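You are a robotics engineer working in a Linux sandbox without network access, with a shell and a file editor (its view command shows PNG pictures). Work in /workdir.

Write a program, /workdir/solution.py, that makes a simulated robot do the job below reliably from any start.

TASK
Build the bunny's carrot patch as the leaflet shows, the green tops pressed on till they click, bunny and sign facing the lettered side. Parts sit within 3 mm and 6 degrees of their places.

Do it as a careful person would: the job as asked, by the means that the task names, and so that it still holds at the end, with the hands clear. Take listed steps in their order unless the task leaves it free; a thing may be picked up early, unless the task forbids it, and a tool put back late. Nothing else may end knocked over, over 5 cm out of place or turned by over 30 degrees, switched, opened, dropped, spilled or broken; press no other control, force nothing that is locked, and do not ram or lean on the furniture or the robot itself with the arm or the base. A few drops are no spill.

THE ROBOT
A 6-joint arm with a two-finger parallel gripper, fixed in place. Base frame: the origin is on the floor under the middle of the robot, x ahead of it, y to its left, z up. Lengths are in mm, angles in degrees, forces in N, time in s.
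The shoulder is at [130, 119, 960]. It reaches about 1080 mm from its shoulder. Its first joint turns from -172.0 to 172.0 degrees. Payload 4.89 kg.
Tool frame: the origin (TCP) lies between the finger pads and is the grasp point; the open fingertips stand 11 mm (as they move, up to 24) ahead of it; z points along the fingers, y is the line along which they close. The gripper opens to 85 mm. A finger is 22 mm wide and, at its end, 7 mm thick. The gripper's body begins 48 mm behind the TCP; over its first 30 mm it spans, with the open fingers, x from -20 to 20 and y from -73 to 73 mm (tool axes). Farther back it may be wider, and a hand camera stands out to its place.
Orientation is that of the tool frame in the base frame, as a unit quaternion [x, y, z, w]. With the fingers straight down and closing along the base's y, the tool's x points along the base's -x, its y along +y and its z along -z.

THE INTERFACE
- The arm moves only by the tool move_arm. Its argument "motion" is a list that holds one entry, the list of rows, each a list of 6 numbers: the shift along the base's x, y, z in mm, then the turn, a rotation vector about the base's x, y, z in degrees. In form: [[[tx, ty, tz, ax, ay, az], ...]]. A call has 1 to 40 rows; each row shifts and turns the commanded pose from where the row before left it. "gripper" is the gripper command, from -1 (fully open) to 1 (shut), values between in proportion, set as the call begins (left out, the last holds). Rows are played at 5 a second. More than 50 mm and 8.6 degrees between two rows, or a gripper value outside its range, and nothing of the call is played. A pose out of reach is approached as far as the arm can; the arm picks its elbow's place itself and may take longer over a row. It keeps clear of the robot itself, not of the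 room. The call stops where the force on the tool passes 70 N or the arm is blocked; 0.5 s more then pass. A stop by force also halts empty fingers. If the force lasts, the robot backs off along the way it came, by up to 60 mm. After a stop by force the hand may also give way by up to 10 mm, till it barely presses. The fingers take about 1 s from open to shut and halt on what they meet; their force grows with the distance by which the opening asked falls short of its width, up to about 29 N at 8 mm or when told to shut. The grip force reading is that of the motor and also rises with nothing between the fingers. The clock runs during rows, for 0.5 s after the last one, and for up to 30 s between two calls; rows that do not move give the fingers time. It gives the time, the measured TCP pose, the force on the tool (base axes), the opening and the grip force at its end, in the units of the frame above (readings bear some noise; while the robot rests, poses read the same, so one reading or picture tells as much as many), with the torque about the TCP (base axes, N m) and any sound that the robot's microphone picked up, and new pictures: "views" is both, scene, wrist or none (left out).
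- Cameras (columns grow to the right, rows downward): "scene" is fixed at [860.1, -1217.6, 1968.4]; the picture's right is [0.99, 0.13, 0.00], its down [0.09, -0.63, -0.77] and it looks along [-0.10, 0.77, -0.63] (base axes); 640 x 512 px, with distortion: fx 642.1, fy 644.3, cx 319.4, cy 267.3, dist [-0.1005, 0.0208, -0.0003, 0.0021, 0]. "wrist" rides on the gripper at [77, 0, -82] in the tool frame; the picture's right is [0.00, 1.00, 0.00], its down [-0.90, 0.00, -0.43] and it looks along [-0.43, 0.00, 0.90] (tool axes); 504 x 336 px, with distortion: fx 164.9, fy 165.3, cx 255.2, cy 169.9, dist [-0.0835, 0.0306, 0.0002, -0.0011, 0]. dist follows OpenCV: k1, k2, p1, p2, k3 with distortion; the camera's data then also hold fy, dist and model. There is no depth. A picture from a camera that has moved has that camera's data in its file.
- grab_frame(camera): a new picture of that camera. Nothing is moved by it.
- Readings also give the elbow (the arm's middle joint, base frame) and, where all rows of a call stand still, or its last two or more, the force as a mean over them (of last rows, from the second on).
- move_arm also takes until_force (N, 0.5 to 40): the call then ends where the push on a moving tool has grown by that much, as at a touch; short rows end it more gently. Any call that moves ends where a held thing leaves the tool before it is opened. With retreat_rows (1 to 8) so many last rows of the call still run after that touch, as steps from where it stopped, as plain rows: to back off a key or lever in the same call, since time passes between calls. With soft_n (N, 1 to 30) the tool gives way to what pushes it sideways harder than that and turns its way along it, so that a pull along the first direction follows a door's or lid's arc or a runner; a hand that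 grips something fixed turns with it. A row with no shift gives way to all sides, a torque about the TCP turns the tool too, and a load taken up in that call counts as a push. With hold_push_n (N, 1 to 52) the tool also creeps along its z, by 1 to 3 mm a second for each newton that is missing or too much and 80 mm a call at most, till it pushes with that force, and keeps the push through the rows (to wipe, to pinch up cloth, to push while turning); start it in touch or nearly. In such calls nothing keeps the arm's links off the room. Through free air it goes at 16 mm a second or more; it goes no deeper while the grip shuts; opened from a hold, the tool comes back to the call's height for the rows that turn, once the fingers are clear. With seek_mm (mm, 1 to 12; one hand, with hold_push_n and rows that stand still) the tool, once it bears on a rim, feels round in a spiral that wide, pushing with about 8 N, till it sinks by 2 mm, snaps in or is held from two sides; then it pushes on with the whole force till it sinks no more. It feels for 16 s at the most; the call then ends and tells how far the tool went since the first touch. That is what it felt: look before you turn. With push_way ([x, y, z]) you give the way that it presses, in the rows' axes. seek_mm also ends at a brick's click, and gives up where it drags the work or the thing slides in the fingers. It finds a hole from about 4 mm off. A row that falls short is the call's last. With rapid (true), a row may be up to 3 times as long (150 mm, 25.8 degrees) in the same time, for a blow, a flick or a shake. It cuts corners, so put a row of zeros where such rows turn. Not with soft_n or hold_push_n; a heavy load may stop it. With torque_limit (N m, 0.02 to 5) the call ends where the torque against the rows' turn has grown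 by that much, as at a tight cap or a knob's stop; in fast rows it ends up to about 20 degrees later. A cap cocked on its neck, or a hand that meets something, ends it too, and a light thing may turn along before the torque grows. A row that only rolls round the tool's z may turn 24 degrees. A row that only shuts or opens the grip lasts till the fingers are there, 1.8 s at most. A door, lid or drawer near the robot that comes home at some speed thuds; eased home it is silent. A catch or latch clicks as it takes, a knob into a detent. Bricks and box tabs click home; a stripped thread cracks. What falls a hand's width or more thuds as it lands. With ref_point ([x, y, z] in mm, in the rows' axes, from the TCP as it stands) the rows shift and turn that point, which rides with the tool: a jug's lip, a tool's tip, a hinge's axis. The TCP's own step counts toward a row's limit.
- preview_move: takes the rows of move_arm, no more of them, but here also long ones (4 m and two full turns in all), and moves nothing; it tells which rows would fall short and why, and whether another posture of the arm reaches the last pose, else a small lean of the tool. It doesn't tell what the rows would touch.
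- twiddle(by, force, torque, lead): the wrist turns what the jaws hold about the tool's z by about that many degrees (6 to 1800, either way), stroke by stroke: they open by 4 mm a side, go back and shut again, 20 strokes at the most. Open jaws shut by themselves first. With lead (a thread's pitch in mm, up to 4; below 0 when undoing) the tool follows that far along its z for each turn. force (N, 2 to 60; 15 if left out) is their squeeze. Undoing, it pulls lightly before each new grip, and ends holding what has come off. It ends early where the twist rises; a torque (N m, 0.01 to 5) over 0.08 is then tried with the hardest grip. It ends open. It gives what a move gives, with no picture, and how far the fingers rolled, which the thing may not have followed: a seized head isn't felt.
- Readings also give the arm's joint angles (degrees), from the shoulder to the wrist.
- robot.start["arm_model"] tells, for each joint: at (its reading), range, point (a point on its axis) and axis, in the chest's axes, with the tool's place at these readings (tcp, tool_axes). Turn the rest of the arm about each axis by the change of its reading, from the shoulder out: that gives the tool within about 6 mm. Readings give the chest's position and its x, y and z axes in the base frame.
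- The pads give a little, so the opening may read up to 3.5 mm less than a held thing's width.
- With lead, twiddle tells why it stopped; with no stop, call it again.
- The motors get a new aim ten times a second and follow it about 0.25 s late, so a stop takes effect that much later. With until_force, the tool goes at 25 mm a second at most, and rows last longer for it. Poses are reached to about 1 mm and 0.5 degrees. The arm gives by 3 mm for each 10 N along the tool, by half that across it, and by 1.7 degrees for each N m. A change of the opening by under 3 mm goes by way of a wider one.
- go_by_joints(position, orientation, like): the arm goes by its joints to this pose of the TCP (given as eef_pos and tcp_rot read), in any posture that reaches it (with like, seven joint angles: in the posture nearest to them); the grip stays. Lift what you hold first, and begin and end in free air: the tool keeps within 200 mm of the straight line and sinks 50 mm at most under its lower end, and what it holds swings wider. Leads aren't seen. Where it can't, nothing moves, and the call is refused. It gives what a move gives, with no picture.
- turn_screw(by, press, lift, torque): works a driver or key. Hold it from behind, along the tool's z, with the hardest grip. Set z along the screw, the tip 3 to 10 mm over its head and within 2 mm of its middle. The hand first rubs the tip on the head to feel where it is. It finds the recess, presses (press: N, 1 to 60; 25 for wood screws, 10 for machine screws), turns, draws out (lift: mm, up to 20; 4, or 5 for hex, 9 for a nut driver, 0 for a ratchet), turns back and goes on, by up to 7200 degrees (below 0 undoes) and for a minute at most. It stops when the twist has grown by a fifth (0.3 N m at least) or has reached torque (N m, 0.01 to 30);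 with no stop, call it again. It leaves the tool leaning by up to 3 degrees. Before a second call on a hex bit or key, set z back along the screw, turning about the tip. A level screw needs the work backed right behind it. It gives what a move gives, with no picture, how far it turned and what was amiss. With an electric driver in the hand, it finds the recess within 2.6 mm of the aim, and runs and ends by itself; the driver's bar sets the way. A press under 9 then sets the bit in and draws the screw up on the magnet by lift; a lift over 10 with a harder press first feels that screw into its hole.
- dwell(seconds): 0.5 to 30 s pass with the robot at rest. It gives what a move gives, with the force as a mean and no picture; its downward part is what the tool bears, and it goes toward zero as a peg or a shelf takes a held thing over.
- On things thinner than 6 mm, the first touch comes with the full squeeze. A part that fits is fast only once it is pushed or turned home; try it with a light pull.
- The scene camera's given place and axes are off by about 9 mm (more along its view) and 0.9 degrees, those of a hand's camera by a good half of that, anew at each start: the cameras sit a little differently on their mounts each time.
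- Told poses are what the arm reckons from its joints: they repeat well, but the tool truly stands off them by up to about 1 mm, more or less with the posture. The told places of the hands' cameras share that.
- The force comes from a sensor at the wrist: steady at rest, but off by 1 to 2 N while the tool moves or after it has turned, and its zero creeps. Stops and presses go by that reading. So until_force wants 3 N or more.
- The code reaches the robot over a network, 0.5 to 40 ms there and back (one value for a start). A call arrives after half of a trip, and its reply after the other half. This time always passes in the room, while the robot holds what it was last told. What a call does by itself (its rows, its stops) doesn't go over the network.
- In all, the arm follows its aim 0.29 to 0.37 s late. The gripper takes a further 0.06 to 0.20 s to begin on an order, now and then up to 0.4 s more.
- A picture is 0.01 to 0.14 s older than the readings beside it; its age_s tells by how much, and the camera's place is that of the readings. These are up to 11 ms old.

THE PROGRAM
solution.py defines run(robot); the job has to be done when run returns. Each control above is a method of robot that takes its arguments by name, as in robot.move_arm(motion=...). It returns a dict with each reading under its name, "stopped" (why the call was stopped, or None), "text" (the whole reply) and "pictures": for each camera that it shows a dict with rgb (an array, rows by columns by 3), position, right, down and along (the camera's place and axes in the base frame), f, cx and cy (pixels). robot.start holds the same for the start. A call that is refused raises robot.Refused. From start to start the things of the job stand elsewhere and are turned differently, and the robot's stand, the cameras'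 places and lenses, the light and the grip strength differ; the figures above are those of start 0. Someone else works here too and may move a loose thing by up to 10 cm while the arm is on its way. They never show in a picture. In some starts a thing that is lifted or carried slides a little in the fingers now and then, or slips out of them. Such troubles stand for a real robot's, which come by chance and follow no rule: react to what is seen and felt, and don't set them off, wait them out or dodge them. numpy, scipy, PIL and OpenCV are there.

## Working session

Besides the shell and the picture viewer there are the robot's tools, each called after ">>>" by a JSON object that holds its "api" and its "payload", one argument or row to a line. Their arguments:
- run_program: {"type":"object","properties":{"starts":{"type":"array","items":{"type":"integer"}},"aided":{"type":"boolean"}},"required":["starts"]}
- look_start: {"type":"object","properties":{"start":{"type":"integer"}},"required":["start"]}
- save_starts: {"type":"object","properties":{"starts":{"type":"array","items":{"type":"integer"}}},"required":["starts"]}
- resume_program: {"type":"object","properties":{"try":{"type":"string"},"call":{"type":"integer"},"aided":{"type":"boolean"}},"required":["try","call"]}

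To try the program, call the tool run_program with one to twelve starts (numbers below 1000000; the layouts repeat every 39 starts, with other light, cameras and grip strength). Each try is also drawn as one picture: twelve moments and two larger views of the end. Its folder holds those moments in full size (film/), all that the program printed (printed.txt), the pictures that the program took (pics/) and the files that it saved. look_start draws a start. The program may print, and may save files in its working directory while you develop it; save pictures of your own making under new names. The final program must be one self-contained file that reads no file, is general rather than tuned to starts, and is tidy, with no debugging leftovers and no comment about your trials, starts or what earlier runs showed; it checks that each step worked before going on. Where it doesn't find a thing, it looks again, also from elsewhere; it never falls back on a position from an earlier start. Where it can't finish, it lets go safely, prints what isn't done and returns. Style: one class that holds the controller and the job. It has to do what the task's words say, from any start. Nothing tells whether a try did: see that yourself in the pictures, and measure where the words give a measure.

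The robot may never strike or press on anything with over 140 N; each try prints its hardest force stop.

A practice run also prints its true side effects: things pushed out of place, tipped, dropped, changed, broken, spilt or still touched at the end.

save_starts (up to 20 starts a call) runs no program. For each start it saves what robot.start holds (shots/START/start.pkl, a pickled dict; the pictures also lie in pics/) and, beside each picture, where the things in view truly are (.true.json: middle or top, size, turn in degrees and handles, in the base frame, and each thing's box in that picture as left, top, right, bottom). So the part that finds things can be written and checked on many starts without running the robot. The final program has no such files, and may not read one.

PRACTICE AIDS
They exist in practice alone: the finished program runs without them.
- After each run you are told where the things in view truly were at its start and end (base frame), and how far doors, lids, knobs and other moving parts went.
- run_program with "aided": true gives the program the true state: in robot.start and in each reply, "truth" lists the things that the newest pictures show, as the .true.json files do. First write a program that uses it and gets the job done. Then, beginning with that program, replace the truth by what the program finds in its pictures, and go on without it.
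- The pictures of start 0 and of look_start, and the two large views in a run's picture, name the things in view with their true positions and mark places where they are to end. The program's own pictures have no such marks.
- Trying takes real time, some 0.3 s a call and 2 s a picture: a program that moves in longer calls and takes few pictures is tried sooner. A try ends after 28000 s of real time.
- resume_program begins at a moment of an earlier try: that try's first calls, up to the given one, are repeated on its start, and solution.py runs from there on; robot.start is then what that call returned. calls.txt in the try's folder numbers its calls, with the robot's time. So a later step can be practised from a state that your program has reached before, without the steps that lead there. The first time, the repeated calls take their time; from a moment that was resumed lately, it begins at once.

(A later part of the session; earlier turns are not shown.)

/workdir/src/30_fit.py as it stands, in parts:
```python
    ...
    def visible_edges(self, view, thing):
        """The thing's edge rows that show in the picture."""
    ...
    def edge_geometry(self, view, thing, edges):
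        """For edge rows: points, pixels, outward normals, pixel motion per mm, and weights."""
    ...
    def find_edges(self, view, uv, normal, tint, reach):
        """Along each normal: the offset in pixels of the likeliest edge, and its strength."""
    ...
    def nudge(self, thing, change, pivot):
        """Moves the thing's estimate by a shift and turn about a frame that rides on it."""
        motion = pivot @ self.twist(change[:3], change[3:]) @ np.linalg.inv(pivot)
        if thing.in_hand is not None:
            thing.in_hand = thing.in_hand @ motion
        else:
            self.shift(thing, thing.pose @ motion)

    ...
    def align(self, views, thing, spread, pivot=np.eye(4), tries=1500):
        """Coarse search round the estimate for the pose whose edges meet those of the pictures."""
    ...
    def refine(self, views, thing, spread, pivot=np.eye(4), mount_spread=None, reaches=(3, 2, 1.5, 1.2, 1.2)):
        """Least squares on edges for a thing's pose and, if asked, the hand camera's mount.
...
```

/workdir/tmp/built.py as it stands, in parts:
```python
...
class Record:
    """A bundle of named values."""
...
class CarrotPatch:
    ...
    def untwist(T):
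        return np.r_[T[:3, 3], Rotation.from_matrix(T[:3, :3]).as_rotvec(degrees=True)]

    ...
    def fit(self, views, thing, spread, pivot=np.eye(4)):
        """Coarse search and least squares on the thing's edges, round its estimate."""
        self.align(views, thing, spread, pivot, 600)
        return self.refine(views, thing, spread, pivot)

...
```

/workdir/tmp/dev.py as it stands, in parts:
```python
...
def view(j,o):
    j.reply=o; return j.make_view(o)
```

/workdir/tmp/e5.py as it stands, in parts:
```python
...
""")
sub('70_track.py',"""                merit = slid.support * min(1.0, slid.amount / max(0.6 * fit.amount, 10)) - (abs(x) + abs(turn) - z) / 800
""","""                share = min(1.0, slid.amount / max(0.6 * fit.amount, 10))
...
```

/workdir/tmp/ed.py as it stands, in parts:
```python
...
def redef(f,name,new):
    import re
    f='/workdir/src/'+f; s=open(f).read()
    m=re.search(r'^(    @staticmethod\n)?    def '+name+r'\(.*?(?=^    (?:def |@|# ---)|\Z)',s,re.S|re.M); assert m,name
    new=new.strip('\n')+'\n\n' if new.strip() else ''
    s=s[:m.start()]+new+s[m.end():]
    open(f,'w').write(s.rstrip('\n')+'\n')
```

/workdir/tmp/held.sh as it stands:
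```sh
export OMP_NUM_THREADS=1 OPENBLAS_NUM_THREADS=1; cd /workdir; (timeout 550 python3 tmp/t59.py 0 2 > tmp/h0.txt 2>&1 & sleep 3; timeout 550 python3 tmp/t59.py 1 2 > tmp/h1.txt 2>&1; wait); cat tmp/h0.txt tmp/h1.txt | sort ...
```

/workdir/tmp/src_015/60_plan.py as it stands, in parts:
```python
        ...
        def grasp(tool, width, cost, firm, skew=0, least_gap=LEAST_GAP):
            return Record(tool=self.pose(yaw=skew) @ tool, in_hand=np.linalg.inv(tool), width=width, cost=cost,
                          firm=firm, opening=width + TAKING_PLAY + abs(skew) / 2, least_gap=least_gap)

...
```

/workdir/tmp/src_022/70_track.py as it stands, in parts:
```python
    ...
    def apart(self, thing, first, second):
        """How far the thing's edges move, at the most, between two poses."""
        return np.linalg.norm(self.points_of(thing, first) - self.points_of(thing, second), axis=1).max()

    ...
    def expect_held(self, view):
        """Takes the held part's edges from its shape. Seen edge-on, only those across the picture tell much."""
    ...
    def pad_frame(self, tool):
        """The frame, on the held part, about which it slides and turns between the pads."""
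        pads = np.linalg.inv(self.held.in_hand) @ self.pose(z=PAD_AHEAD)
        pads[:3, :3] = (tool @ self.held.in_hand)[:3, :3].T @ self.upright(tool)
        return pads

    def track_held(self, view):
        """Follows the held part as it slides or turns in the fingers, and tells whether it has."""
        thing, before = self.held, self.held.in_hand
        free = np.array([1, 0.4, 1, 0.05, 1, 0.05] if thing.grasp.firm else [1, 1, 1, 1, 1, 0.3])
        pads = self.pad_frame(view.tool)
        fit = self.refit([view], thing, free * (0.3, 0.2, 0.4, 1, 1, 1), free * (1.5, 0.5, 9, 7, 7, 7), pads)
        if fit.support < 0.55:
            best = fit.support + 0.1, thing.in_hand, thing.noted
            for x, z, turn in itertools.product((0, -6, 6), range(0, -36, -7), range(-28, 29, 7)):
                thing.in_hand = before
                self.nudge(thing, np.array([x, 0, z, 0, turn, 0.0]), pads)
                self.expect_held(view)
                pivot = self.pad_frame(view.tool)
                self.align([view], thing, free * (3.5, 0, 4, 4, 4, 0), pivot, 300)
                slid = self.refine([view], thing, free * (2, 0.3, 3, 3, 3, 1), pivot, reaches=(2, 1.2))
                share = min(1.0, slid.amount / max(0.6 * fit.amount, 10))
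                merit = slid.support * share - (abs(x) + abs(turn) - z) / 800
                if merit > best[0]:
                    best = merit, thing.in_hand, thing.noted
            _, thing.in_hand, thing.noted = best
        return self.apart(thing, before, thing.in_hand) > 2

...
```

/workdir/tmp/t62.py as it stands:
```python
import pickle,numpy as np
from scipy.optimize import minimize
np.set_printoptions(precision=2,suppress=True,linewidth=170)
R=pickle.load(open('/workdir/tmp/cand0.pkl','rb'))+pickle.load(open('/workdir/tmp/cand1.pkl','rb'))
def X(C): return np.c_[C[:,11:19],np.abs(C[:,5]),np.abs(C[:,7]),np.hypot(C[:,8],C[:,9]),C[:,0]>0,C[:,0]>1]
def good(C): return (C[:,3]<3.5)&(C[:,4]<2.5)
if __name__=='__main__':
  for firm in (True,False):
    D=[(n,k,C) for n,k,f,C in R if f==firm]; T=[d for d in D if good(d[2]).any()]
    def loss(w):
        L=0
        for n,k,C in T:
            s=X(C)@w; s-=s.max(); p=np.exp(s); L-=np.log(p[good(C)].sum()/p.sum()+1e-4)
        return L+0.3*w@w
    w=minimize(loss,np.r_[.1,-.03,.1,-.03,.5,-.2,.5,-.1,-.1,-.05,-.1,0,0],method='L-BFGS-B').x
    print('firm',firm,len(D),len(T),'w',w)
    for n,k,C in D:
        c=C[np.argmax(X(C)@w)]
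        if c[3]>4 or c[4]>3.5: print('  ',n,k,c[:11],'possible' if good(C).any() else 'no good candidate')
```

```bash
cd /workdir/tmp && cat > t63.py <<'E'
from t62 import *
import itertools
def bad(f,show=False):
    b=0
    for n,k,firm,C in R:
        c=C[np.argmax(f(C,firm))]
        if c[3]>4 or c[4]>3.5:
            b+=1
            if show: print('  ',n,k,firm,c[:11])
    return b
res=[]
for g,kap,a,b,c in itertools.product((0.1,0.2,0.3,0.5),(0.4,0.5,0.6,0.7,0.8),(1,1.75,3),(0.1,0.2,0.3),(0.2,0.35,0.55)):
    f=lambda C,firm: g*C[:,2]*(C[:,1]-kap)-a*np.abs(C[:,5])-b*np.abs(C[:,7])-c*np.hypot(C[:,8],C[:,9])
    res.append((bad(f),g,kap,a,b,c))
res.sort(); print(res[:30])
_,g,kap,a,b,c=res[0]
bad(lambda C,firm: g*C[:,2]*(C[:,1]-kap)-a*np.abs(C[:,5])-b*np.abs(C[:,7])-c*np.hypot(C[:,8],C[:,9]),True)
# the same on the features
res=[]
for side,go,ko,gi,ki,a,b,c in itertools.product((0.1,0.3),(0.4,),(0.5,0.7,0.9),(0.4,0.8),(0.3,0.5,0.7),(1.75,),(0.15,0.25),(0.3,0.5)):
    def f(C,firm):
        F=C[:,11:19]; s=side if firm else 1
        return go*(s*(F[:,0]-ko*F[:,1])+F[:,4]-ko*F[:,5])+gi*(s*(F[:,2]-ki*F[:,3])+F[:,6]-ki*F[:,7])-a*np.abs(C[:,5])-b*np.abs(C[:,7])-c*np.hypot(C[:,8],C[:,9])
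    res.append((bad(f),side,go,ko,gi,ki,a,b,c))
res.sort(); print(res[:30])
E
python3 t63.py
```

```text
[(3, 0.3, 0.5, 3, 0.1, 0.55), (3, 0.3, 0.6, 3, 0.1, 0.55), (4, 0.2, 0.5, 1.75, 0.1, 0.35), (4, 0.2, 0.6, 1.75, 0.1, 0.35), (4, 0.2, 0.7, 1, 0.1, 0.55), (4, 0.2, 0.7, 1.75, 0.1, 0.35), (4, 0.3, 0.4, 1, 0.2, 0.2), (4, 0.3, 0.4, 3, 0.1, 0.55), (4, 0.3, 0.5, 1, 0.2, 0.2), (4, 0.3, 0.5, 3, 0.2, 0.35), (4, 0.3, 0.5, 3, 0.2, 0.55), (4, 0.3, 0.6, 3, 0.2, 0.55), (5, 0.2, 0.4, 1.75, 0.1, 0.35), (5, 0.2, 0.4, 1.75, 0.1, 0.55), (5, 0.2, 0.5, 1, 0.1, 0.2), (5, 0.2, 0.5, 3, 0.1, 0.2), (5, 0.2, 0.5, 3, 0.1, 0.35), (5, 0.2, 0.6, 1, 0.1, 0.55), (5, 0.2, 0.6, 1.75, 0.1, 0.2), (5, 0.2, 0.6, 1.75, 0.1, 0.55), (5, 0.2, 0.6, 3, 0.1, 0.2), (5, 0.2, 0.6, 3, 0.1, 0.35), (5, 0.2, 0.7, 1.75, 0.1, 0.2), (5, 0.2, 0.7, 1.75, 0.1, 0.55), (5, 0.2, 0.7, 3, 0.1, 0.2), (5, 0.3, 0.4, 1, 0.1, 0.35), (5, 0.3, 0.4, 1, 0.2, 0.35), (5, 0.3, 0.4, 1, 0.3, 0.2), (5, 0.3, 0.4, 3, 0.1, 0.35), (5, 0.3, 0.4, 3, 0.2, 0.35)]
   62 top False [  1.     0.47 150.26   1.87   3.69  -0.3   -0.66  -4.87  -1.49  -1.58  -1.74]
   158 long fence True [ 2.    0.52 60.74  5.71  1.54 -0.04  0.03  1.65 -0.05 -0.28 -0.  ]
   7 short fence True [ 0.    0.31 98.15 24.   15.61  0.17  0.    0.1   0.   -0.34 -0.  ]
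[(2, 0.1, 0.4, 0.7, 0.8, 0.5, 1.75, 0.15, 0.5), (2, 0.1, 0.4, 0.7, 0.8, 0.5, 1.75, 0.25, 0.5), (2, 0.3, 0.4, 0.7, 0.8, 0.5, 1.75, 0.15, 0.5), (2, 0.3, 0.4, 0.7, 0.8, 0.5, 1.75, 0.25, 0.5), (2, 0.3, 0.4, 0.9, 0.8, 0.5, 1.75, 0.25, 0.5), (3, 0.1, 0.4, 0.5, 0.4, 0.3, 1.75, 0.15, 0.3), (3, 0.1, 0.4, 0.5, 0.8, 0.3, 1.75, 0.15, 0.5), (3, 0.1, 0.4, 0.5, 0.8, 0.3, 1.75, 0.25, 0.5), (3, 0.1, 0.4, 0.5, 0.8, 0.5, 1.75, 0.25, 0.5), (3, 0.1, 0.4, 0.7, 0.4, 0.3, 1.75, 0.15, 0.3), (3, 0.1, 0.4, 0.7, 0.8, 0.3, 1.75, 0.15, 0.5), (3, 0.1, 0.4, 0.7, 0.8, 0.3, 1.75, 0.25, 0.3), (3, 0.1, 0.4, 0.7, 0.8, 0.3, 1.75, 0.25, 0.5), (3, 0.1, 0.4, 0.7, 0.8, 0.5, 1.75, 0.25, 0.3), (3, 0.1, 0.4, 0.9, 0.4, 0.3, 1.75, 0.15, 0.3), (3, 0.1, 0.4, 0.9, 0.8, 0.3, 1.75, 0.15, 0.5), (3, 0.1, 0.4, 0.9, 0.8, 0.3, 1.75, 0.25, 0.3), (3, 0.1, 0.4, 0.9, 0.8, 0.3, 1.75, 0.25, 0.5), (3, 0.1, 0.4, 0.9, 0.8, 0.5, 1.75, 0.15, 0.5), (3, 0.1, 0.4, 0.9, 0.8, 0.5, 1.75, 0.25, 0.5), (3, 0.3, 0.4, 0.5, 0.4, 0.3, 1.75, 0.15, 0.3), (3, 0.3, 0.4, 0.5, 0.4, 0.3, 1.75, 0.15, 0.5), (3, 0.3, 0.4, 0.5, 0.4, 0.3, 1.75, 0.25, 0.3), (3, 0.3, 0.4, 0.5, 0.4, 0.3, 1.75, 0.25, 0.5), (3, 0.3, 0.4, 0.5, 0.4, 0.5, 1.75, 0.15, 0.5), (3, 0.3, 0.4, 0.5, 0.4, 0.5, 1.75, 0.25, 0.5), (3, 0.3, 0.4, 0.5, 0.8, 0.3, 1.75, 0.15, 0.5), (3, 0.3, 0.4, 0.5, 0.8, 0.3, 1.75, 0.25, 0.5), (3, 0.3, 0.4, 0.5, 0.8, 0.5, 1.75, 0.25, 0.5), (3, 0.3, 0.4, 0.7, 0.4, 0.3, 1.75, 0.15, 0.3)]
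```

```bash
cd /workdir/tmp && cat > t64.py <<'E'
from t62 import *
import itertools
def bad(f,show=False):
    b=0
    for n,k,firm,C in R:
        c=C[np.argmax(f(C,firm))]
        if c[3]>4 or c[4]>3.5:
            b+=1
            if show: print('  ',n,k,firm,c[:11],'stay err',C[0,3:5])
    return b
print('real slides',[(n,k[:5],round(C[0,3]),round(C[0,4])) for n,k,f,C in R if C[0,3]>4 or C[0,4]>3.5])
def mk(side,go,ko,gi,ki,a,b,c,nox=False):
    def f(C,firm):
        F=C[:,11:19]; s=side if firm else 1
        r= go*(s*(F[:,0]-ko*F[:,1])+F[:,4]-ko*F[:,5])+gi*(s*(F[:,2]-ki*F[:,3])+F[:,6]-ki*F[:,7])-a*np.abs(C[:,5])-b*np.abs(C[:,7])-c*np.hypot(C[:,8],C[:,9])
        if nox: r[2+42:]=-1e9
        return r
    return f
for p in [(0.1,0.4,0.7,0.8,0.5,1.75,0.2,0.5),(0.3,0.4,0.8,0.8,0.5,1.75,0.25,0.5),(0.3,0.4,0.8,0.8,0.5,1.75,0.25,0.5,True),(0.3,0.4,0.7,0.8,0.4,1.75,0.2,0.4,True)]:
    print(p,bad(mk(*p),True))
res=[]
for p in itertools.product((0.05,0.2,0.4),(0.4,),(0.6,0.7,0.8,0.9),(0.6,0.8,1.0),(0.3,0.4,0.5),(1.75,3),(0.15,0.25),(0.3,0.4,0.5)):
    res.append((bad(mk(*p,True)),)+p)
res.sort(); print(res[:25])
E
python3 t64.py
```

```text
real slides [(0, 'short', 20, 2), (14, 'long ', 6, 0), (18, 'top', 6, 3), (34, 'bunny', 5, 7), (36, 'long ', 22, 1), (48, 'sign', 6, 1), (62, 'top', 5, 5), (64, 'carro', 2, 5), (92, 'short', 14, 0), (102, 'top', 10, 9), (122, 'short', 6, 1), (124, 'short', 24, 0), (152, 'short', 23, 1), (154, 'carro', 2, 4), (162, 'short', 4, 1), (164, 'carro', 4, 5), (170, 'short', 6, 1), (186, 'short', 5, 1), (188, 'bunny', 10, 9), (196, 'short', 20, 1), (200, 'sign', 12, 0), (1, 'short', 9, 6), (7, 'short', 24, 16), (23, 'carro', 3, 5), (33, 'short', 19, 1), (41, 'carro', 3, 6), (53, 'carro', 2, 4), (59, 'carro', 5, 1), (65, 'top', 5, 2), (67, 'long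 ', 5, 1), (77, 'long ', 6, 0), (91, 'short', 12, 0), (125, 'short', 7, 0), (127, 'bunny', 5, 1), (131, 'short', 5, 0), (153, 'bunny', 4, 1), (157, 'top', 10, 5), (159, 'short', 5, 1), (161, 'long ', 10, 0), (163, 'bunny', 7, 3), (169, 'long ', 5, 0), (171, 'bunny', 8, 0), (175, 'long ', 7, 0), (181, 'top', 5, 2), (191, 'short', 7, 0), (195, 'long ', 19, 7)]
   62 top False [  1.     0.47 150.26   1.87   3.69  -0.3   -0.66  -4.87  -1.49  -1.58  -1.74] stay err [5.47 5.2 ]
   176 sign False [  2.     0.86 209.5    0.82   3.98   0.94  -0.35   0.07   0.05   5.17  -0.  ] stay err [1.89 0.13]
(0.1, 0.4, 0.7, 0.8, 0.5, 1.75, 0.2, 0.5) 2
   62 top False [  1.     0.47 150.26   1.87   3.69  -0.3   -0.66  -4.87  -1.49  -1.58  -1.74] stay err [5.47 5.2 ]
   176 sign False [  2.     0.86 209.5    0.82   3.98   0.94  -0.35   0.07   0.05   5.17  -0.  ] stay err [1.89 0.13]
(0.3, 0.4, 0.8, 0.8, 0.5, 1.75, 0.25, 0.5) 2
   44 sign False [  2.     0.82 110.57   1.81   3.51  -0.2    0.1   -2.78   0.4   -0.23   0.03] stay err [0.91 3.44]
   62 top False [  1.     0.47 150.26   1.87   3.69  -0.3   -0.66  -4.87  -1.49  -1.58  -1.74] stay err [5.47 5.2 ]
   176 sign False [  2.     0.86 209.5    0.82   3.98   0.94  -0.35   0.07   0.05   5.17  -0.  ] stay err [1.89 0.13]
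   157 top False [  2.     0.57 154.09   5.11   2.14   3.67  -2.05 -11.89  -6.13   5.7   -0.6 ] stay err [9.57 5.5 ]
(0.3, 0.4, 0.8, 0.8, 0.5, 1.75, 0.25, 0.5, True) 4
   62 top False [  1.     0.47 150.26   1.87   3.69  -0.3   -0.66  -4.87  -1.49  -1.58  -1.74] stay err [5.47 5.2 ]
   176 sign False [  2.     0.86 209.5    0.82   3.98   0.94  -0.35   0.07   0.05   5.17  -0.  ] stay err [1.89 0.13]
   157 top False [  2.     0.57 154.09   5.11   2.14   3.67  -2.05 -11.89  -6.13   5.7   -0.6 ] stay err [9.57 5.5 ]
(0.3, 0.4, 0.7, 0.8, 0.4, 1.75, 0.2, 0.4, True) 3
[(3, 0.05, 0.4, 0.6, 0.6, 0.3, 1.75, 0.15, 0.3), (3, 0.05, 0.4, 0.6, 0.6, 0.3, 1.75, 0.15, 0.4), (3, 0.05, 0.4, 0.6, 0.6, 0.3, 3, 0.15, 0.3), (3, 0.05, 0.4, 0.6, 0.6, 0.4, 1.75, 0.15, 0.3), (3, 0.05, 0.4, 0.6, 0.6, 0.4, 1.75, 0.15, 0.4), (3, 0.05, 0.4, 0.6, 0.6, 0.4, 3, 0.15, 0.3), (3, 0.05, 0.4, 0.6, 0.6, 0.4, 3, 0.15, 0.4), (3, 0.05, 0.4, 0.6, 0.6, 0.5, 1.75, 0.15, 0.3), (3, 0.05, 0.4, 0.6, 0.6, 0.5, 1.75, 0.15, 0.4), (3, 0.05, 0.4, 0.6, 0.6, 0.5, 3, 0.15, 0.3), (3, 0.05, 0.4, 0.6, 0.6, 0.5, 3, 0.15, 0.4), (3, 0.05, 0.4, 0.6, 0.8, 0.3, 1.75, 0.15, 0.4), (3, 0.05, 0.4, 0.6, 0.8, 0.3, 1.75, 0.15, 0.5), (3, 0.05, 0.4, 0.6, 0.8, 0.3, 3, 0.15, 0.3), (3, 0.05, 0.4, 0.6, 0.8, 0.3, 3, 0.15, 0.4), (3, 0.05, 0.4, 0.6, 0.8, 0.3, 3, 0.15, 0.5), (3, 0.05, 0.4, 0.6, 0.8, 0.4, 1.75, 0.15, 0.4), (3, 0.05, 0.4, 0.6, 0.8, 0.4, 1.75, 0.15, 0.5), (3, 0.05, 0.4, 0.6, 0.8, 0.4, 3, 0.15, 0.3), (3, 0.05, 0.4, 0.6, 0.8, 0.4, 3, 0.15, 0.4), (3, 0.05, 0.4, 0.6, 0.8, 0.4, 3, 0.15, 0.5), (3, 0.05, 0.4, 0.6, 0.8, 0.5, 1.75, 0.15, 0.4), (3, 0.05, 0.4, 0.6, 0.8, 0.5, 1.75, 0.15, 0.5), (3, 0.05, 0.4, 0.6, 0.8, 0.5, 3, 0.15, 0.3), (3, 0.05, 0.4, 0.6, 0.8, 0.5, 3, 0.15, 0.4)]
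```

```bash
cd /workdir/tmp && cat ed.py && python3 - <<'E'
from ed import *
redef('70_track.py','track_held','''    def evidence(self, view):
        """How much the picture speaks for the held part's estimate: edges that are met, less those that are not."""
        thing = self.held
        edges = self.visible_edges(view, thing)
        if not len(edges):
            return 0.0
        _, uv, normal, _, weight = self.edge_geometry(view, thing, edges)
        miss, strength = self.find_edges(view, uv, normal, edges[:, 12:15], 1.2)
        met = strength * (np.abs(miss) < 0.7)
        return weight @ np.where(edges[:, 16] < 0, 2 * met - 1, met - 0.7) / (2 if thing.grasp.firm else 1)

    def track_held(self, view):
        """Follows the held part as it slides or turns in the fingers, and tells whether it has."""
        def fitted(near, pivot, reaches):
            support = self.refine([view], thing, free * near, pivot, reaches=reaches).support
            slide = self.untwist(np.linalg.inv(before @ pads) @ thing.in_hand @ pads)
            doubt = 4.4 * abs(slide[0]) + 0.5 * abs(slide[2]) + 1.25 * np.hypot(slide[3], slide[4])
            fits.append(Record(merit=self.evidence(view) - doubt, support=support, in_hand=thing.in_hand,
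                               noted=thing.noted))
            thing.in_hand = before
            return max(fits, key=lambda fit: fit.merit)

        thing, before, fits = self.held, self.held.in_hand, []
        free = np.array([1, 0.4, 1, 0.05, 1, 0.05] if thing.grasp.firm else [1, 1, 1, 1, 1, 0.3])
        pads = self.pad_frame(view.tool)
        fitted((0.3, 0.2, 0.4, 1, 1, 1), pads, (1.5, 1.5, 1.2, 1.2))
        self.align([view], thing, free * (1.5, 0.5, 9, 7, 7, 7), pads)
        best = fitted((0.6, 0.2, 3.6, 2.8, 2.8, 2.8), pads, (2, 1.5, 1.2, 1.2))
        if best.support < 0.6:
            for x, z, turn in itertools.product((0, -6, 6), range(0, -36, -7), range(-21, 22, 7)):
                self.nudge(thing, np.array([x, 0, z, 0, turn, 0.0]), pads)
                self.expect_held(view)
                pivot = self.pad_frame(view.tool)
                self.align([view], thing, free * (3.5, 0, 4, 4, 4, 0), pivot, 300)
                best = fitted((2, 0.3, 3, 3, 3, 1), pivot, (2, 1.2))
        thing.in_hand, thing.noted = best.in_hand, best.noted
        return self.apart(thing, before, thing.in_hand) > 2
''')
E
cd /workdir; grep -n "def evidence" -r src; tmp/mk.sh stats; bash tmp/held.sh
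```

```text
def sub(f,a,b,n=1):
    f='/workdir/src/'+f if '/' not in f else '/workdir/'+f
    s=open(f).read(); assert s.count(a)>=1,(f,a); open(f,'w').write(s.replace(a,b) if n==0 else s.replace(a,b,n))
def redef(f,name,new):
    import re
    f='/workdir/src/'+f; s=open(f).read()
    m=re.search(r'^(    @staticmethod\n)?    def '+name+r'\(.*?(?=^    (?:def |@|# ---)|\Z)',s,re.S|re.M); assert m,name
    new=new.strip('\n')+'\n\n' if new.strip() else ''
    s=s[:m.start()]+new+s[m.end():]
    open(f,'w').write(s.rstrip('\n')+'\n')
src/70_track.py:98:    def evidence(self, view):
2227 solution.py
bad 1 of 101 167s
bad 1 of 102 187s
62 017_start4 176 top x2 before 6mm 6d after 2mm 4d
165 021_start52 86 carrot x-3 before 3mm 4d after 1mm 4d
```

```bash
cd /workdir && cat src/40_arm.py src/60_plan.py
```

```text
    # ------------------------------------------------------------------ the arm

    @staticmethod
    def joints_for(tool):
        """Turn, shoulder, elbow, pitch, side lean and roll for a tool pose, and the reach to spare."""
        axis = tool[:3, 2]
        wrist = tool[:3, 3] - HAND * axis - SHOULDER
        turn = np.arctan2(wrist[1], wrist[0]) - np.arcsin(OFFSET / max(np.hypot(*wrist[:2]), OFFSET))
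        out, left = np.array([np.cos(turn), np.sin(turn), 0]), np.array([-np.sin(turn), np.cos(turn), 0])
        back = np.cross(left, axis)
        back /= np.linalg.norm(back)
        u, v = (wrist + WRIST * back) @ out, wrist[2] + WRIST * back[2]
        span = np.hypot(u, v)
        elbow = np.arccos(np.clip((span ** 2 - UPPER_ARM ** 2 - FOREARM ** 2) / (2 * UPPER_ARM * FOREARM), -1, 1))
        shoulder = np.arctan2(v, u) + np.arctan2(FOREARM * np.sin(elbow), UPPER_ARM + FOREARM * np.cos(elbow))
        roll = np.arctan2(np.cross(back, tool[:3, 0]) @ axis, back @ tool[:3, 0])
        angles = turn, shoulder, elbow, np.arctan2(axis @ out, -axis[2]), np.arcsin(axis @ left), roll
        return np.degrees(angles), UPPER_ARM + FOREARM - span

    @staticmethod
    def arm_at(joints):
        """The tool pose at these joints, and points along the wrist and forearm."""
        turn, shoulder, elbow, pitch, side, roll = np.radians(joints)
        out, left = np.array([np.cos(turn), np.sin(turn), 0]), np.array([-np.sin(turn), np.cos(turn), 0])
        up = np.array([0, 0, 1.0])
        knee = SHOULDER + UPPER_ARM * (np.cos(shoulder) * out + np.sin(shoulder) * up)
        end = knee + FOREARM * (np.cos(shoulder - elbow) * out + np.sin(shoulder - elbow) * up)
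        axis = np.cos(side) * (np.sin(pitch) * out - np.cos(pitch) * up) + np.sin(side) * left
        back = -np.cos(pitch) * out - np.sin(pitch) * up
        wrist = end + OFFSET * left - WRIST * back
        across = np.cos(roll) * back + np.sin(roll) * np.cross(axis, back)
        tool = np.eye(4)
        tool[:3] = np.c_[across, np.cross(axis, across), axis, wrist + HAND * axis]
        links = [end + part * (knee - end) for part in (0.1, 0.2, 0.3)]
        links += [end + part * left for part in (-25, 15, 55, 95, OFFSET)]
        links += [wrist + part * back for part in (0, 50, 125)] + [wrist + part * axis for part in (-25, 40, 75)]
        return tool, np.array(links)

    def reachable(self, tool):
        """Whether the arm takes this pose with its joints in range and clear of its own stand."""
        (turn, _, elbow, pitch, side, roll), room = self.joints_for(tool)
        near = min(np.linalg.norm((self.apply(tool, (0, 0, -back)) - SHOULDER)[:2]) for back in (0, HAND))
        return room >= SPARE_REACH and near > LEAST_RADIUS and pitch > -55 and \
            bool(np.all(np.abs([turn, elbow, side, roll]) < (98, 150, 65, 168)))

    def hand_spheres(self, width):
        """Spheres (x, y, z, radius) in the tool frame that cover the hand and its camera."""
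        y, tip = width / 2, self.finger_tip(width)
        shut = np.radians(47 * (1 - width / 85) - 7)
        spheres = [(80, 0, -98, 32), (50, 0, -115, 30), (0, 0, -68, 24), (0, 0, -100, 50), (0, 0, -130, 50)]
        pad = ((y, tip), (y + 7.5, tip), (y + 11, tip - 6), (y + 14, tip - 13), (y + 14, tip - 22),
               (y + 15, tip - 32), (y, tip - 12), (y, tip - 25))
        outer = np.linspace((y + 25.5, tip - 51), (30.6 + 31.7 * np.cos(shut), 31.7 * np.sin(shut) - 83.5), 6)
        inner = np.linspace((y + 7.5, tip - 44), (13, -77.5), 5)
        for side in (-1, 1):
            spheres += [(x, side * u, z, 0) for u, z in pad for x in (-11, -5.5, 0, 5.5, 11)]
            spheres += [(x, side * u, z, 8) for u, z in outer for x in ((-7.5, 7.5) if z > -48 else (-12, 0, 12))]
            spheres += [(x, side * u, z, 7) for u, z in inner for x in (-14, 0, 14)]
        return np.array(spheres, float)

    def clearance(self, tools, width, load=None, things=None):
        """The least gap between the arm, with its load (kind, pose in the hand), and the table and things."""
        spheres = self.hand_spheres(width)
        points, radii = [], []
        for tool in tools:
            links = self.arm_at(self.joints_for(tool)[0])[1]
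            points += [self.apply(tool, spheres[:, :3]), links]
            radii += [spheres[:, 3], np.full(len(links), LINK_RADIUS)]
        points, radii = np.vstack(points), np.concatenate(radii)
        gap = np.min(points[:, 2] - radii) - self.table
        if load is not None:
            edges = self.shapes[load[0]].edges
            body = np.vstack([self.apply(tool @ load[1], edges[::len(edges) // 120 + 1, :3]) for tool in tools])
            points, radii = np.vstack([points, body]), np.r_[radii, np.zeros(len(body))]
        return min(gap, self.gaps(points, radii, self.others() if things is None else things).min())

    def others(self, *skipped):
        """The known things that are neither in the hand nor among the skipped ones."""
        return [thing for thing in self.things if thing.in_hand is None and thing not in skipped]

    def gaps(self, points, radii, things):
        """For each sphere, the gap to the nearest of the things; below 0 where it is inside."""
        gaps = np.full(len(points), 200.0)
        for thing in things:
            for block in self.shapes[thing.kind].blocks:
                gaps = np.minimum(gaps, self.block_gaps(points, thing.pose, block) - radii)
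        return gaps

    @staticmethod
    def block_gaps(points, pose, block):
        def distance(a, b):
            return np.hypot(np.maximum(a, 0), np.maximum(b, 0)) + np.minimum(np.maximum(a, b), 0)

        frame, half, corner = pose @ block[0], *block[1:]
        x, y, z = (np.abs((points - frame[:3, 3]) @ frame[:3, :3]) - half).T
        return distance(distance(x, y) - corner, z)

    def within_reach(self, tool):
        """The pose, drawn in towards the base as far as the arm's length asks."""
        tool = tool.copy()
        inward = np.r_[SHOULDER[:2] - tool[:2, 3], 0]
        for _ in range(4):
            lack = SPARE_REACH + 0.5 - self.joints_for(tool)[1]
            if lack > 0:
                tool[:3, 3] += 1.1 * lack * inward / np.linalg.norm(inward)
        return tool

    def drawn_back(self, tool):
        return self.within_reach(tool @ self.pose(z=-DRAW_BACK))

    def column(self, tool, load=None, draw_back=0.0):
        """Poses from this one up, till hand and load are above all the parts; the hand first draws back so far."""
        points = self.hand_spheres(40)
        lowest = np.min(self.apply(tool, points[:, :3])[:, 2] - points[:, 3])
        if load is not None:
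            lowest = min(lowest, self.apply(tool @ load[1], self.shapes[load[0]].edges[:, :3])[:, 2].min())
        rise = max(self.table + ABOVE_PARTS - lowest, 0.0)
        poses = []
        for way in (0, 6, 12, 20, 30, DRAW_BACK, 56, 72, 90, 110, 135):
            back = min(way, draw_back)
            poses.append(self.pose(z=way - back) @ tool @ self.pose(z=-back))
            if poses[-1][2, 3] >= tool[2, 3] + rise:
                break
        poses[-1] = self.pose(z=tool[2, 3] + rise - poses[-1][2, 3]) @ poses[-1]
        return [self.within_reach(pose) for pose in poses]

    def sweep(self, stops):
        """Tool poses one row apart along which the joints run evenly from stop to stop."""
        poses = []
        for start, goal in zip(stops, stops[1:]):
            first, last = self.joints_for(start)[0], self.joints_for(goal)[0]
            fine = [self.arm_at(first + part * (last - first))[0] for part in np.linspace(0, 1, 9)]
            steps = np.array([self.row(a, b) for a, b in zip(fine, fine[1:])])
            size = np.maximum(np.linalg.norm(steps[:, :3], axis=1) / ROW_SHIFT,
                              np.linalg.norm(steps[:, 3:], axis=1) / ROW_TURN)
            count = int(np.ceil(1.05 * 8 * size.max() + 1e-6))
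            poses += [self.arm_at(first + k / count * (last - first))[0] for k in range(1, count)] + [goal]
        return poses

    def route(self, start, goal, width, load=None):
        """A free way between two poses above the parts; a higher and nearer one if need be."""
        wanted = min(25.0, self.clearance([start, goal], width, load) - 1.0)
        best, best_gap = None, 2.0
        detours = [()] + [((rise, draw),) for rise, draw in ((30, 0), (40, 60), (90, 60), (120, 140), (200, 220))]
        for detour in detours:
            stops = [start]
            for rise, draw in detour:
                for tool in (start, goal):
                    inward = SHOULDER[:2] - tool[:2, 3]
                    radius = np.linalg.norm(inward)
                    shift = inward / radius * np.clip(radius - 380, 0, draw)
                    stops.append(self.within_reach(self.pose(*shift, rise) @ tool))
            poses = self.sweep(stops + [goal])
            gap = self.clearance(poses, width, load)
            if gap >= wanted:
                return poses
            if gap > best_gap:
                best, best_gap = poses, gap
        return best

    # ------------------------------------------------------------------ moving

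    def tool(self):
        tool = np.eye(4)
        tool[:3, :3] = Rotation.from_quat(self.reply['tcp_rot']).as_matrix()
        tool[:3, 3] = self.reply['eef_pos']
        return tool

    def load(self):
        return None if self.held is None else (self.held.kind, self.held.in_hand)

    @staticmethod
    def row(start, goal):
        turn = Rotation.from_matrix(goal[:3, :3] @ start[:3, :3].T).as_rotvec(degrees=True)
        return np.r_[goal[:3, 3] - start[:3, 3], turn]

    def play(self, rows, **options):
        """Plays the rows and keeps the commanded pose, which the tool meets within the arm's dead band."""
        try:
            self.reply = self.robot.move_arm(motion=[[[float(v) for v in row] for row in rows]], **options)
        except self.robot.Refused as refusal:
            raise Trouble(f'a move was refused: {refusal}') from refusal
        self.clicked |= any(word in str(self.reply.get('heard')) for word in ('snap', 'click'))
        tool, command = self.tool(), self.command.copy()
        for row in rows:
            command[:3, :3] = self.twist(turn=row[3:])[:3, :3] @ command[:3, :3]
            command[:3, 3] += row[:3]
        if self.reply['stopped']:
            command[2, 3] = tool[2, 3]
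        lag = self.untwist(np.linalg.inv(tool) @ command)
        lag = np.clip(lag, -DEAD_BAND, DEAD_BAND) * np.all(np.abs(lag) < 4 * DEAD_BAND)
        self.command = tool @ self.twist(lag[:3], lag[3:])
        if self.held is not None and self.reply['width'] < 0.4 * self.held.grasp.width:
            thing, self.held = self.held, None
            thing.pose, thing.in_hand = tool @ thing.in_hand, None
            raise Missing(thing)
        return self.reply['stopped']

    def follow(self, poses, step=ROW_SHIFT, **options):
        """Moves through the poses. Gives the reason if the arm stopped on the way."""
        poses = list(poses)
        while poses:
            rows, last = [], self.command
            while poses and len(rows) < 39:
                row = self.row(last, poses[0])
                count = int(np.ceil(max(1, np.linalg.norm(row[:3]) / step, np.linalg.norm(row[3:]) / ROW_TURN)))
                taken = min(count, 39 - len(rows))
                rows += [row / count] * taken
                if taken == count:
                    last = poses.pop(0)
            if self.play(rows + [np.zeros(6)], **options):
                return self.reply['stopped']
        return None

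    def way_to(self, goal):
        """Poses that lead up from here and above the parts to a pose that is above them too."""
        way_up = self.column(self.command, self.load())
        poses = self.route(way_up[-1], goal, self.reply['width'], self.load())
        return None if poses is None else way_up[1:-1:2] + way_up[-1:] + poses

    def go(self, poses, step=ROW_SHIFT, slack=6.0):
        """Moves through the poses; it is trouble if the arm does not come within the slack of the last."""
        for way in (poses, poses[-1:]):
            if self.follow(way, step):
                raise Trouble('the arm stopped on its way: ' + str(self.reply['stopped']))
            miss = np.linalg.norm(self.row(self.tool(), poses[-1]))
            if miss <= slack:
                return
            if miss > 25:
                break
        raise Trouble('the arm fell short of its aim')

    def travel(self, goal):
        poses = self.way_to(goal)
        if poses is None:
            raise Trouble('there is no free way for the arm')
        self.go(poses)

    def set_width(self, width):
        self.play([np.zeros(6)], gripper=float(np.clip(1 - 2 * width / 85, -1, 1)))

    def look(self):
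        return self.make_view(self.robot.grab_frame(camera='wrist'))

    # ------------------------------------------------------------------ choosing a grasp and a place

    def new_grasp(self, tool, width, cost, firm=False, skew=0, least_gap=LEAST_GAP, play=TAKING_PLAY, slack=3.5):
        """A tool pose in the part's frame. A firm grasp has the pads on flat faces; a skewed one turns the part."""
        return Record(tool=self.pose(yaw=skew) @ tool, in_hand=np.linalg.inv(tool), width=width, cost=cost, firm=firm,
                      opening=width + play + abs(skew) / 2, least_gap=least_gap, slack=slack)

    def grasps(self, thing, pose):
        """The ways to hold a part at this pose, the best first."""
        grasps, stands_free = [], thing.holder is None and self.tilt_of(pose) < 5
        for (x, z, yaws, width, cost), lean in itertools.product(HOLDS[thing.kind], LEANS):
            skews = SKEWS if stands_free and thing.kind == 'bunny' and width < 15 else (0,)
            for yaw, skew in itertools.product(yaws, skews):
                tool = self.pose(x, 0, z, yaw) @ self.twist(turn=(0, lean, 0)) @ DOWN @ self.pose(z=-PAD_AHEAD)
                grasps.append(self.new_grasp(tool, width, cost + abs(lean) / 4 + 1.5 * abs(skew), width < 15, skew))
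        up = pose[2, :3] * (thing.kind in ROUND, 1, 0)
        if np.linalg.norm(up) > 0.5:
            up /= np.linalg.norm(up)
            across = np.array([0, 0, 1.0]) if 'fence' in thing.kind else np.cross(up, (0, 0, 1))
            for (x, z, width, dip, cost), lean, side in itertools.product(SIDE_HOLDS[thing.kind], SIDE_LEANS, (1, -1)):
                frame, slope = self.pose(x, 0, z), np.tan(np.radians(abs(lean)))
                frame[:3, :3] = np.c_[np.cross(side * across, up), side * across, up]
                corner = np.sign(lean) * (min(dip / slope, 22) - dip * slope) / 2, 0, -dip
                pad = self.pose(np.sign(lean) * 11, 0, -self.finger_tip(width))
                grasps.append(self.new_grasp(frame @ self.twist(corner, (0, lean, 0)) @ DOWN @ pad, width,
                                             cost + abs(abs(lean) - 46) / 10, least_gap=-0.5))
        return sorted(grasps, key=lambda entry: entry.cost)

    def way_cost(self, thing, pose, tool, in_hand, grasp, opening, depth):
        """How awkward it is for the hand to come to the part at this pose, or to leave it, laden or empty."""
        if tool[2, 2] > -0.25 or not self.reachable(tool) or not self.reachable(self.pose(z=depth + 12) @ tool):
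            return np.inf
        others, load = self.others(thing), (thing.kind, in_hand)
        if any(self.clearance([tool], width, None, others) < grasp.least_gap for width in (opening, grasp.width)):
            return np.inf
        laden, empty = self.column(tool, load), self.column(tool, None, DRAW_BACK)
        if not all(self.reachable(step) for step in laden + empty):
            return np.inf
        gap = self.clearance(laden + empty, opening, None, others)
        drawn_in = [step for step in laden if not np.allclose(step[:2, 3], tool[:2, 3])]
        if drawn_in:
            gap = min(gap, self.clearance(drawn_in, opening, load, others))
        itself = [Record(kind=thing.kind, pose=pose)]
        if gap < grasp.least_gap or self.clearance(empty[1:], opening, None, itself) < 1:
            return np.inf
        roll = abs(self.joints_for(tool)[0][5])
        tried = sum(np.linalg.norm(self.row(tool, failed) / np.repeat((12, 20), 3)) < 1 for failed in self.failed_poses)
        return max(0.0, 12 + grasp.least_gap - gap) ** 2 / 6 + 0.3 * len(drawn_in) + roll / 200 + \
            max(0, roll - 150) / 3 + 22 * tried

    def take_cost(self, thing, pose, grasp):
        tool = pose @ grasp.tool
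        return grasp.cost + self.way_cost(thing, pose, tool, grasp.in_hand, grasp, grasp.opening, thing.depth)

    @staticmethod
    def seat_pose(seat, place):
        return place.pose if seat.holder is None else seat.holder.pose @ place.pose

    def place_cost(self, thing, in_hand, grasp, seat, place):
        pose = self.pose(z=place.short) @ self.seat_pose(seat, place)
        return place.short + self.way_cost(thing, pose, pose @ np.linalg.inv(in_hand), in_hand, grasp,
                                           grasp.width + LEAVING_PLAY, seat.depth - place.short)

    def best_place(self, thing, in_hand, grasp, seat, known=None):
        """The easiest of the seat's places for the part so held, and its cost."""
        known, costs = {} if known is None else known, []
        for place in seat.places:
            key = place.short, *(self.seat_pose(seat, place) @ np.linalg.inv(in_hand)).round(2).ravel()
            if key not in known:
                known[key] = self.place_cost(thing, in_hand, grasp, seat, place)
            costs.append(known[key])
        return seat.places[int(np.argmin(costs))], min(costs)

    def plan(self, thing, seat, grasps=None):
        """The best grasp with which the part can be taken and, if there is a seat, set on it; and its cost."""
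        best, best_cost, known = None, MOST_COST, {}
        for grasp in self.grasps(thing, thing.pose) if grasps is None else grasps:
            if grasp.cost >= best_cost:
                break
            cost = self.take_cost(thing, thing.pose, grasp)
            if cost < best_cost and seat is not None:
                cost += self.best_place(thing, grasp.in_hand, grasp, seat, known)[1]
            if cost < best_cost:
                best, best_cost = grasp, cost
        return best, best_cost

    @staticmethod
    def new_seat(holder, poses, depth=0.0, shorts=(0,)):
        """Where a part is to stand: its poses in the holder's frame, and how deep it goes in there.

        Where the hand can't follow it all the way, the part is let go so much short and slides home.
        """
        return Record(holder=holder, depth=depth, places=[Record(pose=pose, short=short) for pose in poses
                                                          for short in shorts])

    def turns(self, pose, step):
        return [pose @ self.pose(yaw=yaw) for yaw in range(0, 360, step)]

    def steps(self):
        """The leaflet's steps in their order: the kind of part, and its seat."""
        def in_bed(kind, x, y, yaw=0, shorts=(0,)):
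            rim, depth = (POST_TOP, POST_TOP - BED_TOP) if 'fence' in kind else (BED_TOP, HOLE_DEPTH)
            poses = self.turns(self.pose(x, y, rim - depth, yaw), SYMMETRY[kind])
            return kind, self.new_seat(self.bed, poses, depth, shorts)

        yield in_bed('long fence', 0, 66)
        yield in_bed('short fence', -100, 0, 90)
        yield in_bed('short fence', 100, 0, 90)
        yield in_bed('sign', *SIGN_HOLE)
        yield in_bed('bunny', *BUNNY_HOLE)
        for hole in CARROT_HOLES:
            yield in_bed('carrot', *hole)
        for carrot in [thing for thing in self.riders(self.bed) if thing.kind == 'carrot']:
            pose = self.pose(z=CARROT_SHOULDER, yaw=self.yaw_of(self.bed.pose) - self.yaw_of(carrot.pose))
            yield 'top', self.new_seat(carrot, self.turns(pose, 18), PEG_LENGTH)
        yield in_bed('long fence', 0, -66, shorts=range(0, 41, 5))

    def bare(self, thing, spots):
        """Which of the spots have the table's green all round them in the overview, wide enough for the part."""
        poses = np.array([self.pose(*spot) for spot in spots])
        masks = [self.open_area(view, self.others(thing)) for view in self.overview]
        ring = self.lathe(((25, 0), (45 + 0.7 * self.shapes[thing.kind].high[0], 0)), 8)
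        green = np.min([self.colour_score(self.overview, masks, [('table', 1.0, points)], poses)
                        for points in ring.reshape(2, 8, 3).transpose(1, 0, 2)], 0)
        return green > 0.55 * green.max()

    def free_spots(self, thing, count):
        """Places on the bare table, well within reach, with the most room round them."""
        spots = self.grid(range(150, 900, 25), range(-850, 851, 25), (self.table,))
        radius = np.linalg.norm(spots[:, :2] - SHOULDER[:2], axis=1)
        spots = spots[(radius > 380) & (radius < 820)]
        room = self.gaps(spots + (0, 0, 10), 0, self.others(thing))
        way = np.linalg.norm(spots - self.bed.pose[:3, 3], axis=1) + np.linalg.norm(spots - thing.pose[:3, 3], axis=1)
        merit = np.where(self.bare(thing, spots) & (room > 40), np.minimum(room, 110) - 0.1 * way, -np.inf)
        chosen = []
        while len(chosen) < count and np.isfinite(merit.max()):
            chosen.append(spots[np.argmax(merit)])
            merit[np.linalg.norm(spots - chosen[-1], axis=1) < 100] = -np.inf
        return [self.pose(*spot) for spot in chosen]

    def has_room(self, thing, pose, holder=None):
        return self.gaps(self.points_of(thing, pose)[::4], 0, self.others(thing, holder)).min() > 10

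    def rests(self, thing, goals):
        """Seats where a part can be set down to be taken in a better way for its goals, the most helpful first."""
        def seats(holder, poses, depth=0.0):
            frame = np.eye(4) if holder is None else holder.pose
            poses = [pose for pose in poses if self.has_room(thing, frame @ pose, holder)]
            return [self.new_seat(holder, poses, depth)] if poses else []

        spots, onward = self.free_spots(thing, 4), []
        if thing.kind == 'sign':
            onward += seats(self.tray, self.turns(self.pose(*TRAY_SIGN, HOLDER_FLOOR), 180), TRAY_TOP - HOLDER_FLOOR)
        for spot in spots * (thing.kind != 'sign' or thing is self.held):
            onward += seats(None, self.turns(spot, 30))
        if 'fence' in thing.kind:
            half = self.shapes[thing.kind].high[0]
            ends = [self.twist((-26.1 * side, 0, half), (0, 90 * side, 0)) for side in (1, -1)]
            slots = [turned for y, _ in RACK_SLOTS for x in (-25, 25)
                     for turned in self.turns(self.pose(x, y, HOLDER_FLOOR), 180)]
            onward += seats(self.rack, [slot @ end for slot in slots for end in ends], RACK_TOP - HOLDER_FLOOR)
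        yield from onward
        up = (self.command @ thing.in_hand if thing is self.held else thing.pose)[2, :3]
        lying = max(self.stances(thing.kind)[1:], key=lambda stance: stance[2, :3] @ up)
        helpful = [grasp for grasp in self.grasps(thing, lying)
                   if (lying @ grasp.tool)[2, 2] < -0.5 and grasp.cost < 5 and
                   any(self.best_place(thing, grasp.in_hand, grasp, goal)[1] < 15 for goal in goals + onward[::-1])]
        for spot in spots:
            yield from seats(None, [pose for pose in self.turns(spot, 30) @ lying
                                    if any(self.take_cost(thing, pose, grasp) < 40 for grasp in helpful)])

    def stances(self, kind):
        """How a part rests on a flat ground at the origin: upright, then on its sides."""
        shape, stances = self.shapes[kind], [np.eye(4)]
        pitch = {'carrot': 85.1, 'top': 85.0}.get(kind, 90.0)
        for yaw in {'carrot': range(0, 360, 15), 'top': range(18, 360, 72)}.get(kind, (0, 180)):
            pose = self.twist(turn=(pitch, 0, 0)) @ self.pose(z=-shape.high[2] / 2, yaw=yaw)
            stances.append(self.pose(z=-self.apply(pose, shape.edges[:, :3])[:, 2].min()) @ pose)
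        return stances
```

```bash
cd /workdir && ls runs/022_start49 | head; grep -n -i "forearm" -r runs/022_start49/*.txt | cut -c1-400 | head; sed -n 236,242p runs/022_start49/calls.txt | cut -c1-300
```

```text
calls.txt
film
film.png
log.txt
pics
printed.txt
shots.pkl
solution.py
runs/022_start49/log.txt:742:[ 754 c239]        move t529 11 {'until_force': 6} -> [816.3, -603.7, 773.2] err [ 1.3 -1.7 10.3 -0.6 -0.5  0.1] F [-0.4, -0.4, 0.0] T [0.01, -0.03, 0.01] w 34.8 0.0  {'the forearm leant on something, up to 40 N': '', 'hardest press of base, trunk or arm so far': '40 N'}
runs/022_start49/log.txt:743:[ 755 c240]        move t530 1 {'gripper': 0.18371945941456647} -> [816.4, -603.7, 773.3] err [0.1 0.  0.1 0.  0.  0. ] F [-0.3, -0.6, -0.2] T [0.05, -0.04, 0.02] w 34.8 0.0  {'the forearm leant on something, up to 40 N': '', 'hardest press of base, trunk or arm so far': '40 N'}
runs/022_start49/log.txt:744:[ 756 c241]        move t532 6  -> [782.7, -615.0, 786.1] err [ -1.1   1.3 -10.5   0.6   0.4  -0. ] F [0.3, -0.4, -0.1] T [0.07, 0.0, 0.04] w 34.8 0.1  {'the forearm leant on something, up to 40 N': '', 'hardest press of base, trunk or arm so far': '40 N'}
236 524.2 s grab_frame
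237 526.2 s move_arm
238 526.2 s grab_frame
239 529.2 s move_arm
240 530.1 s move_arm
241 532.0 s move_arm
242 536.5 s move_arm
```

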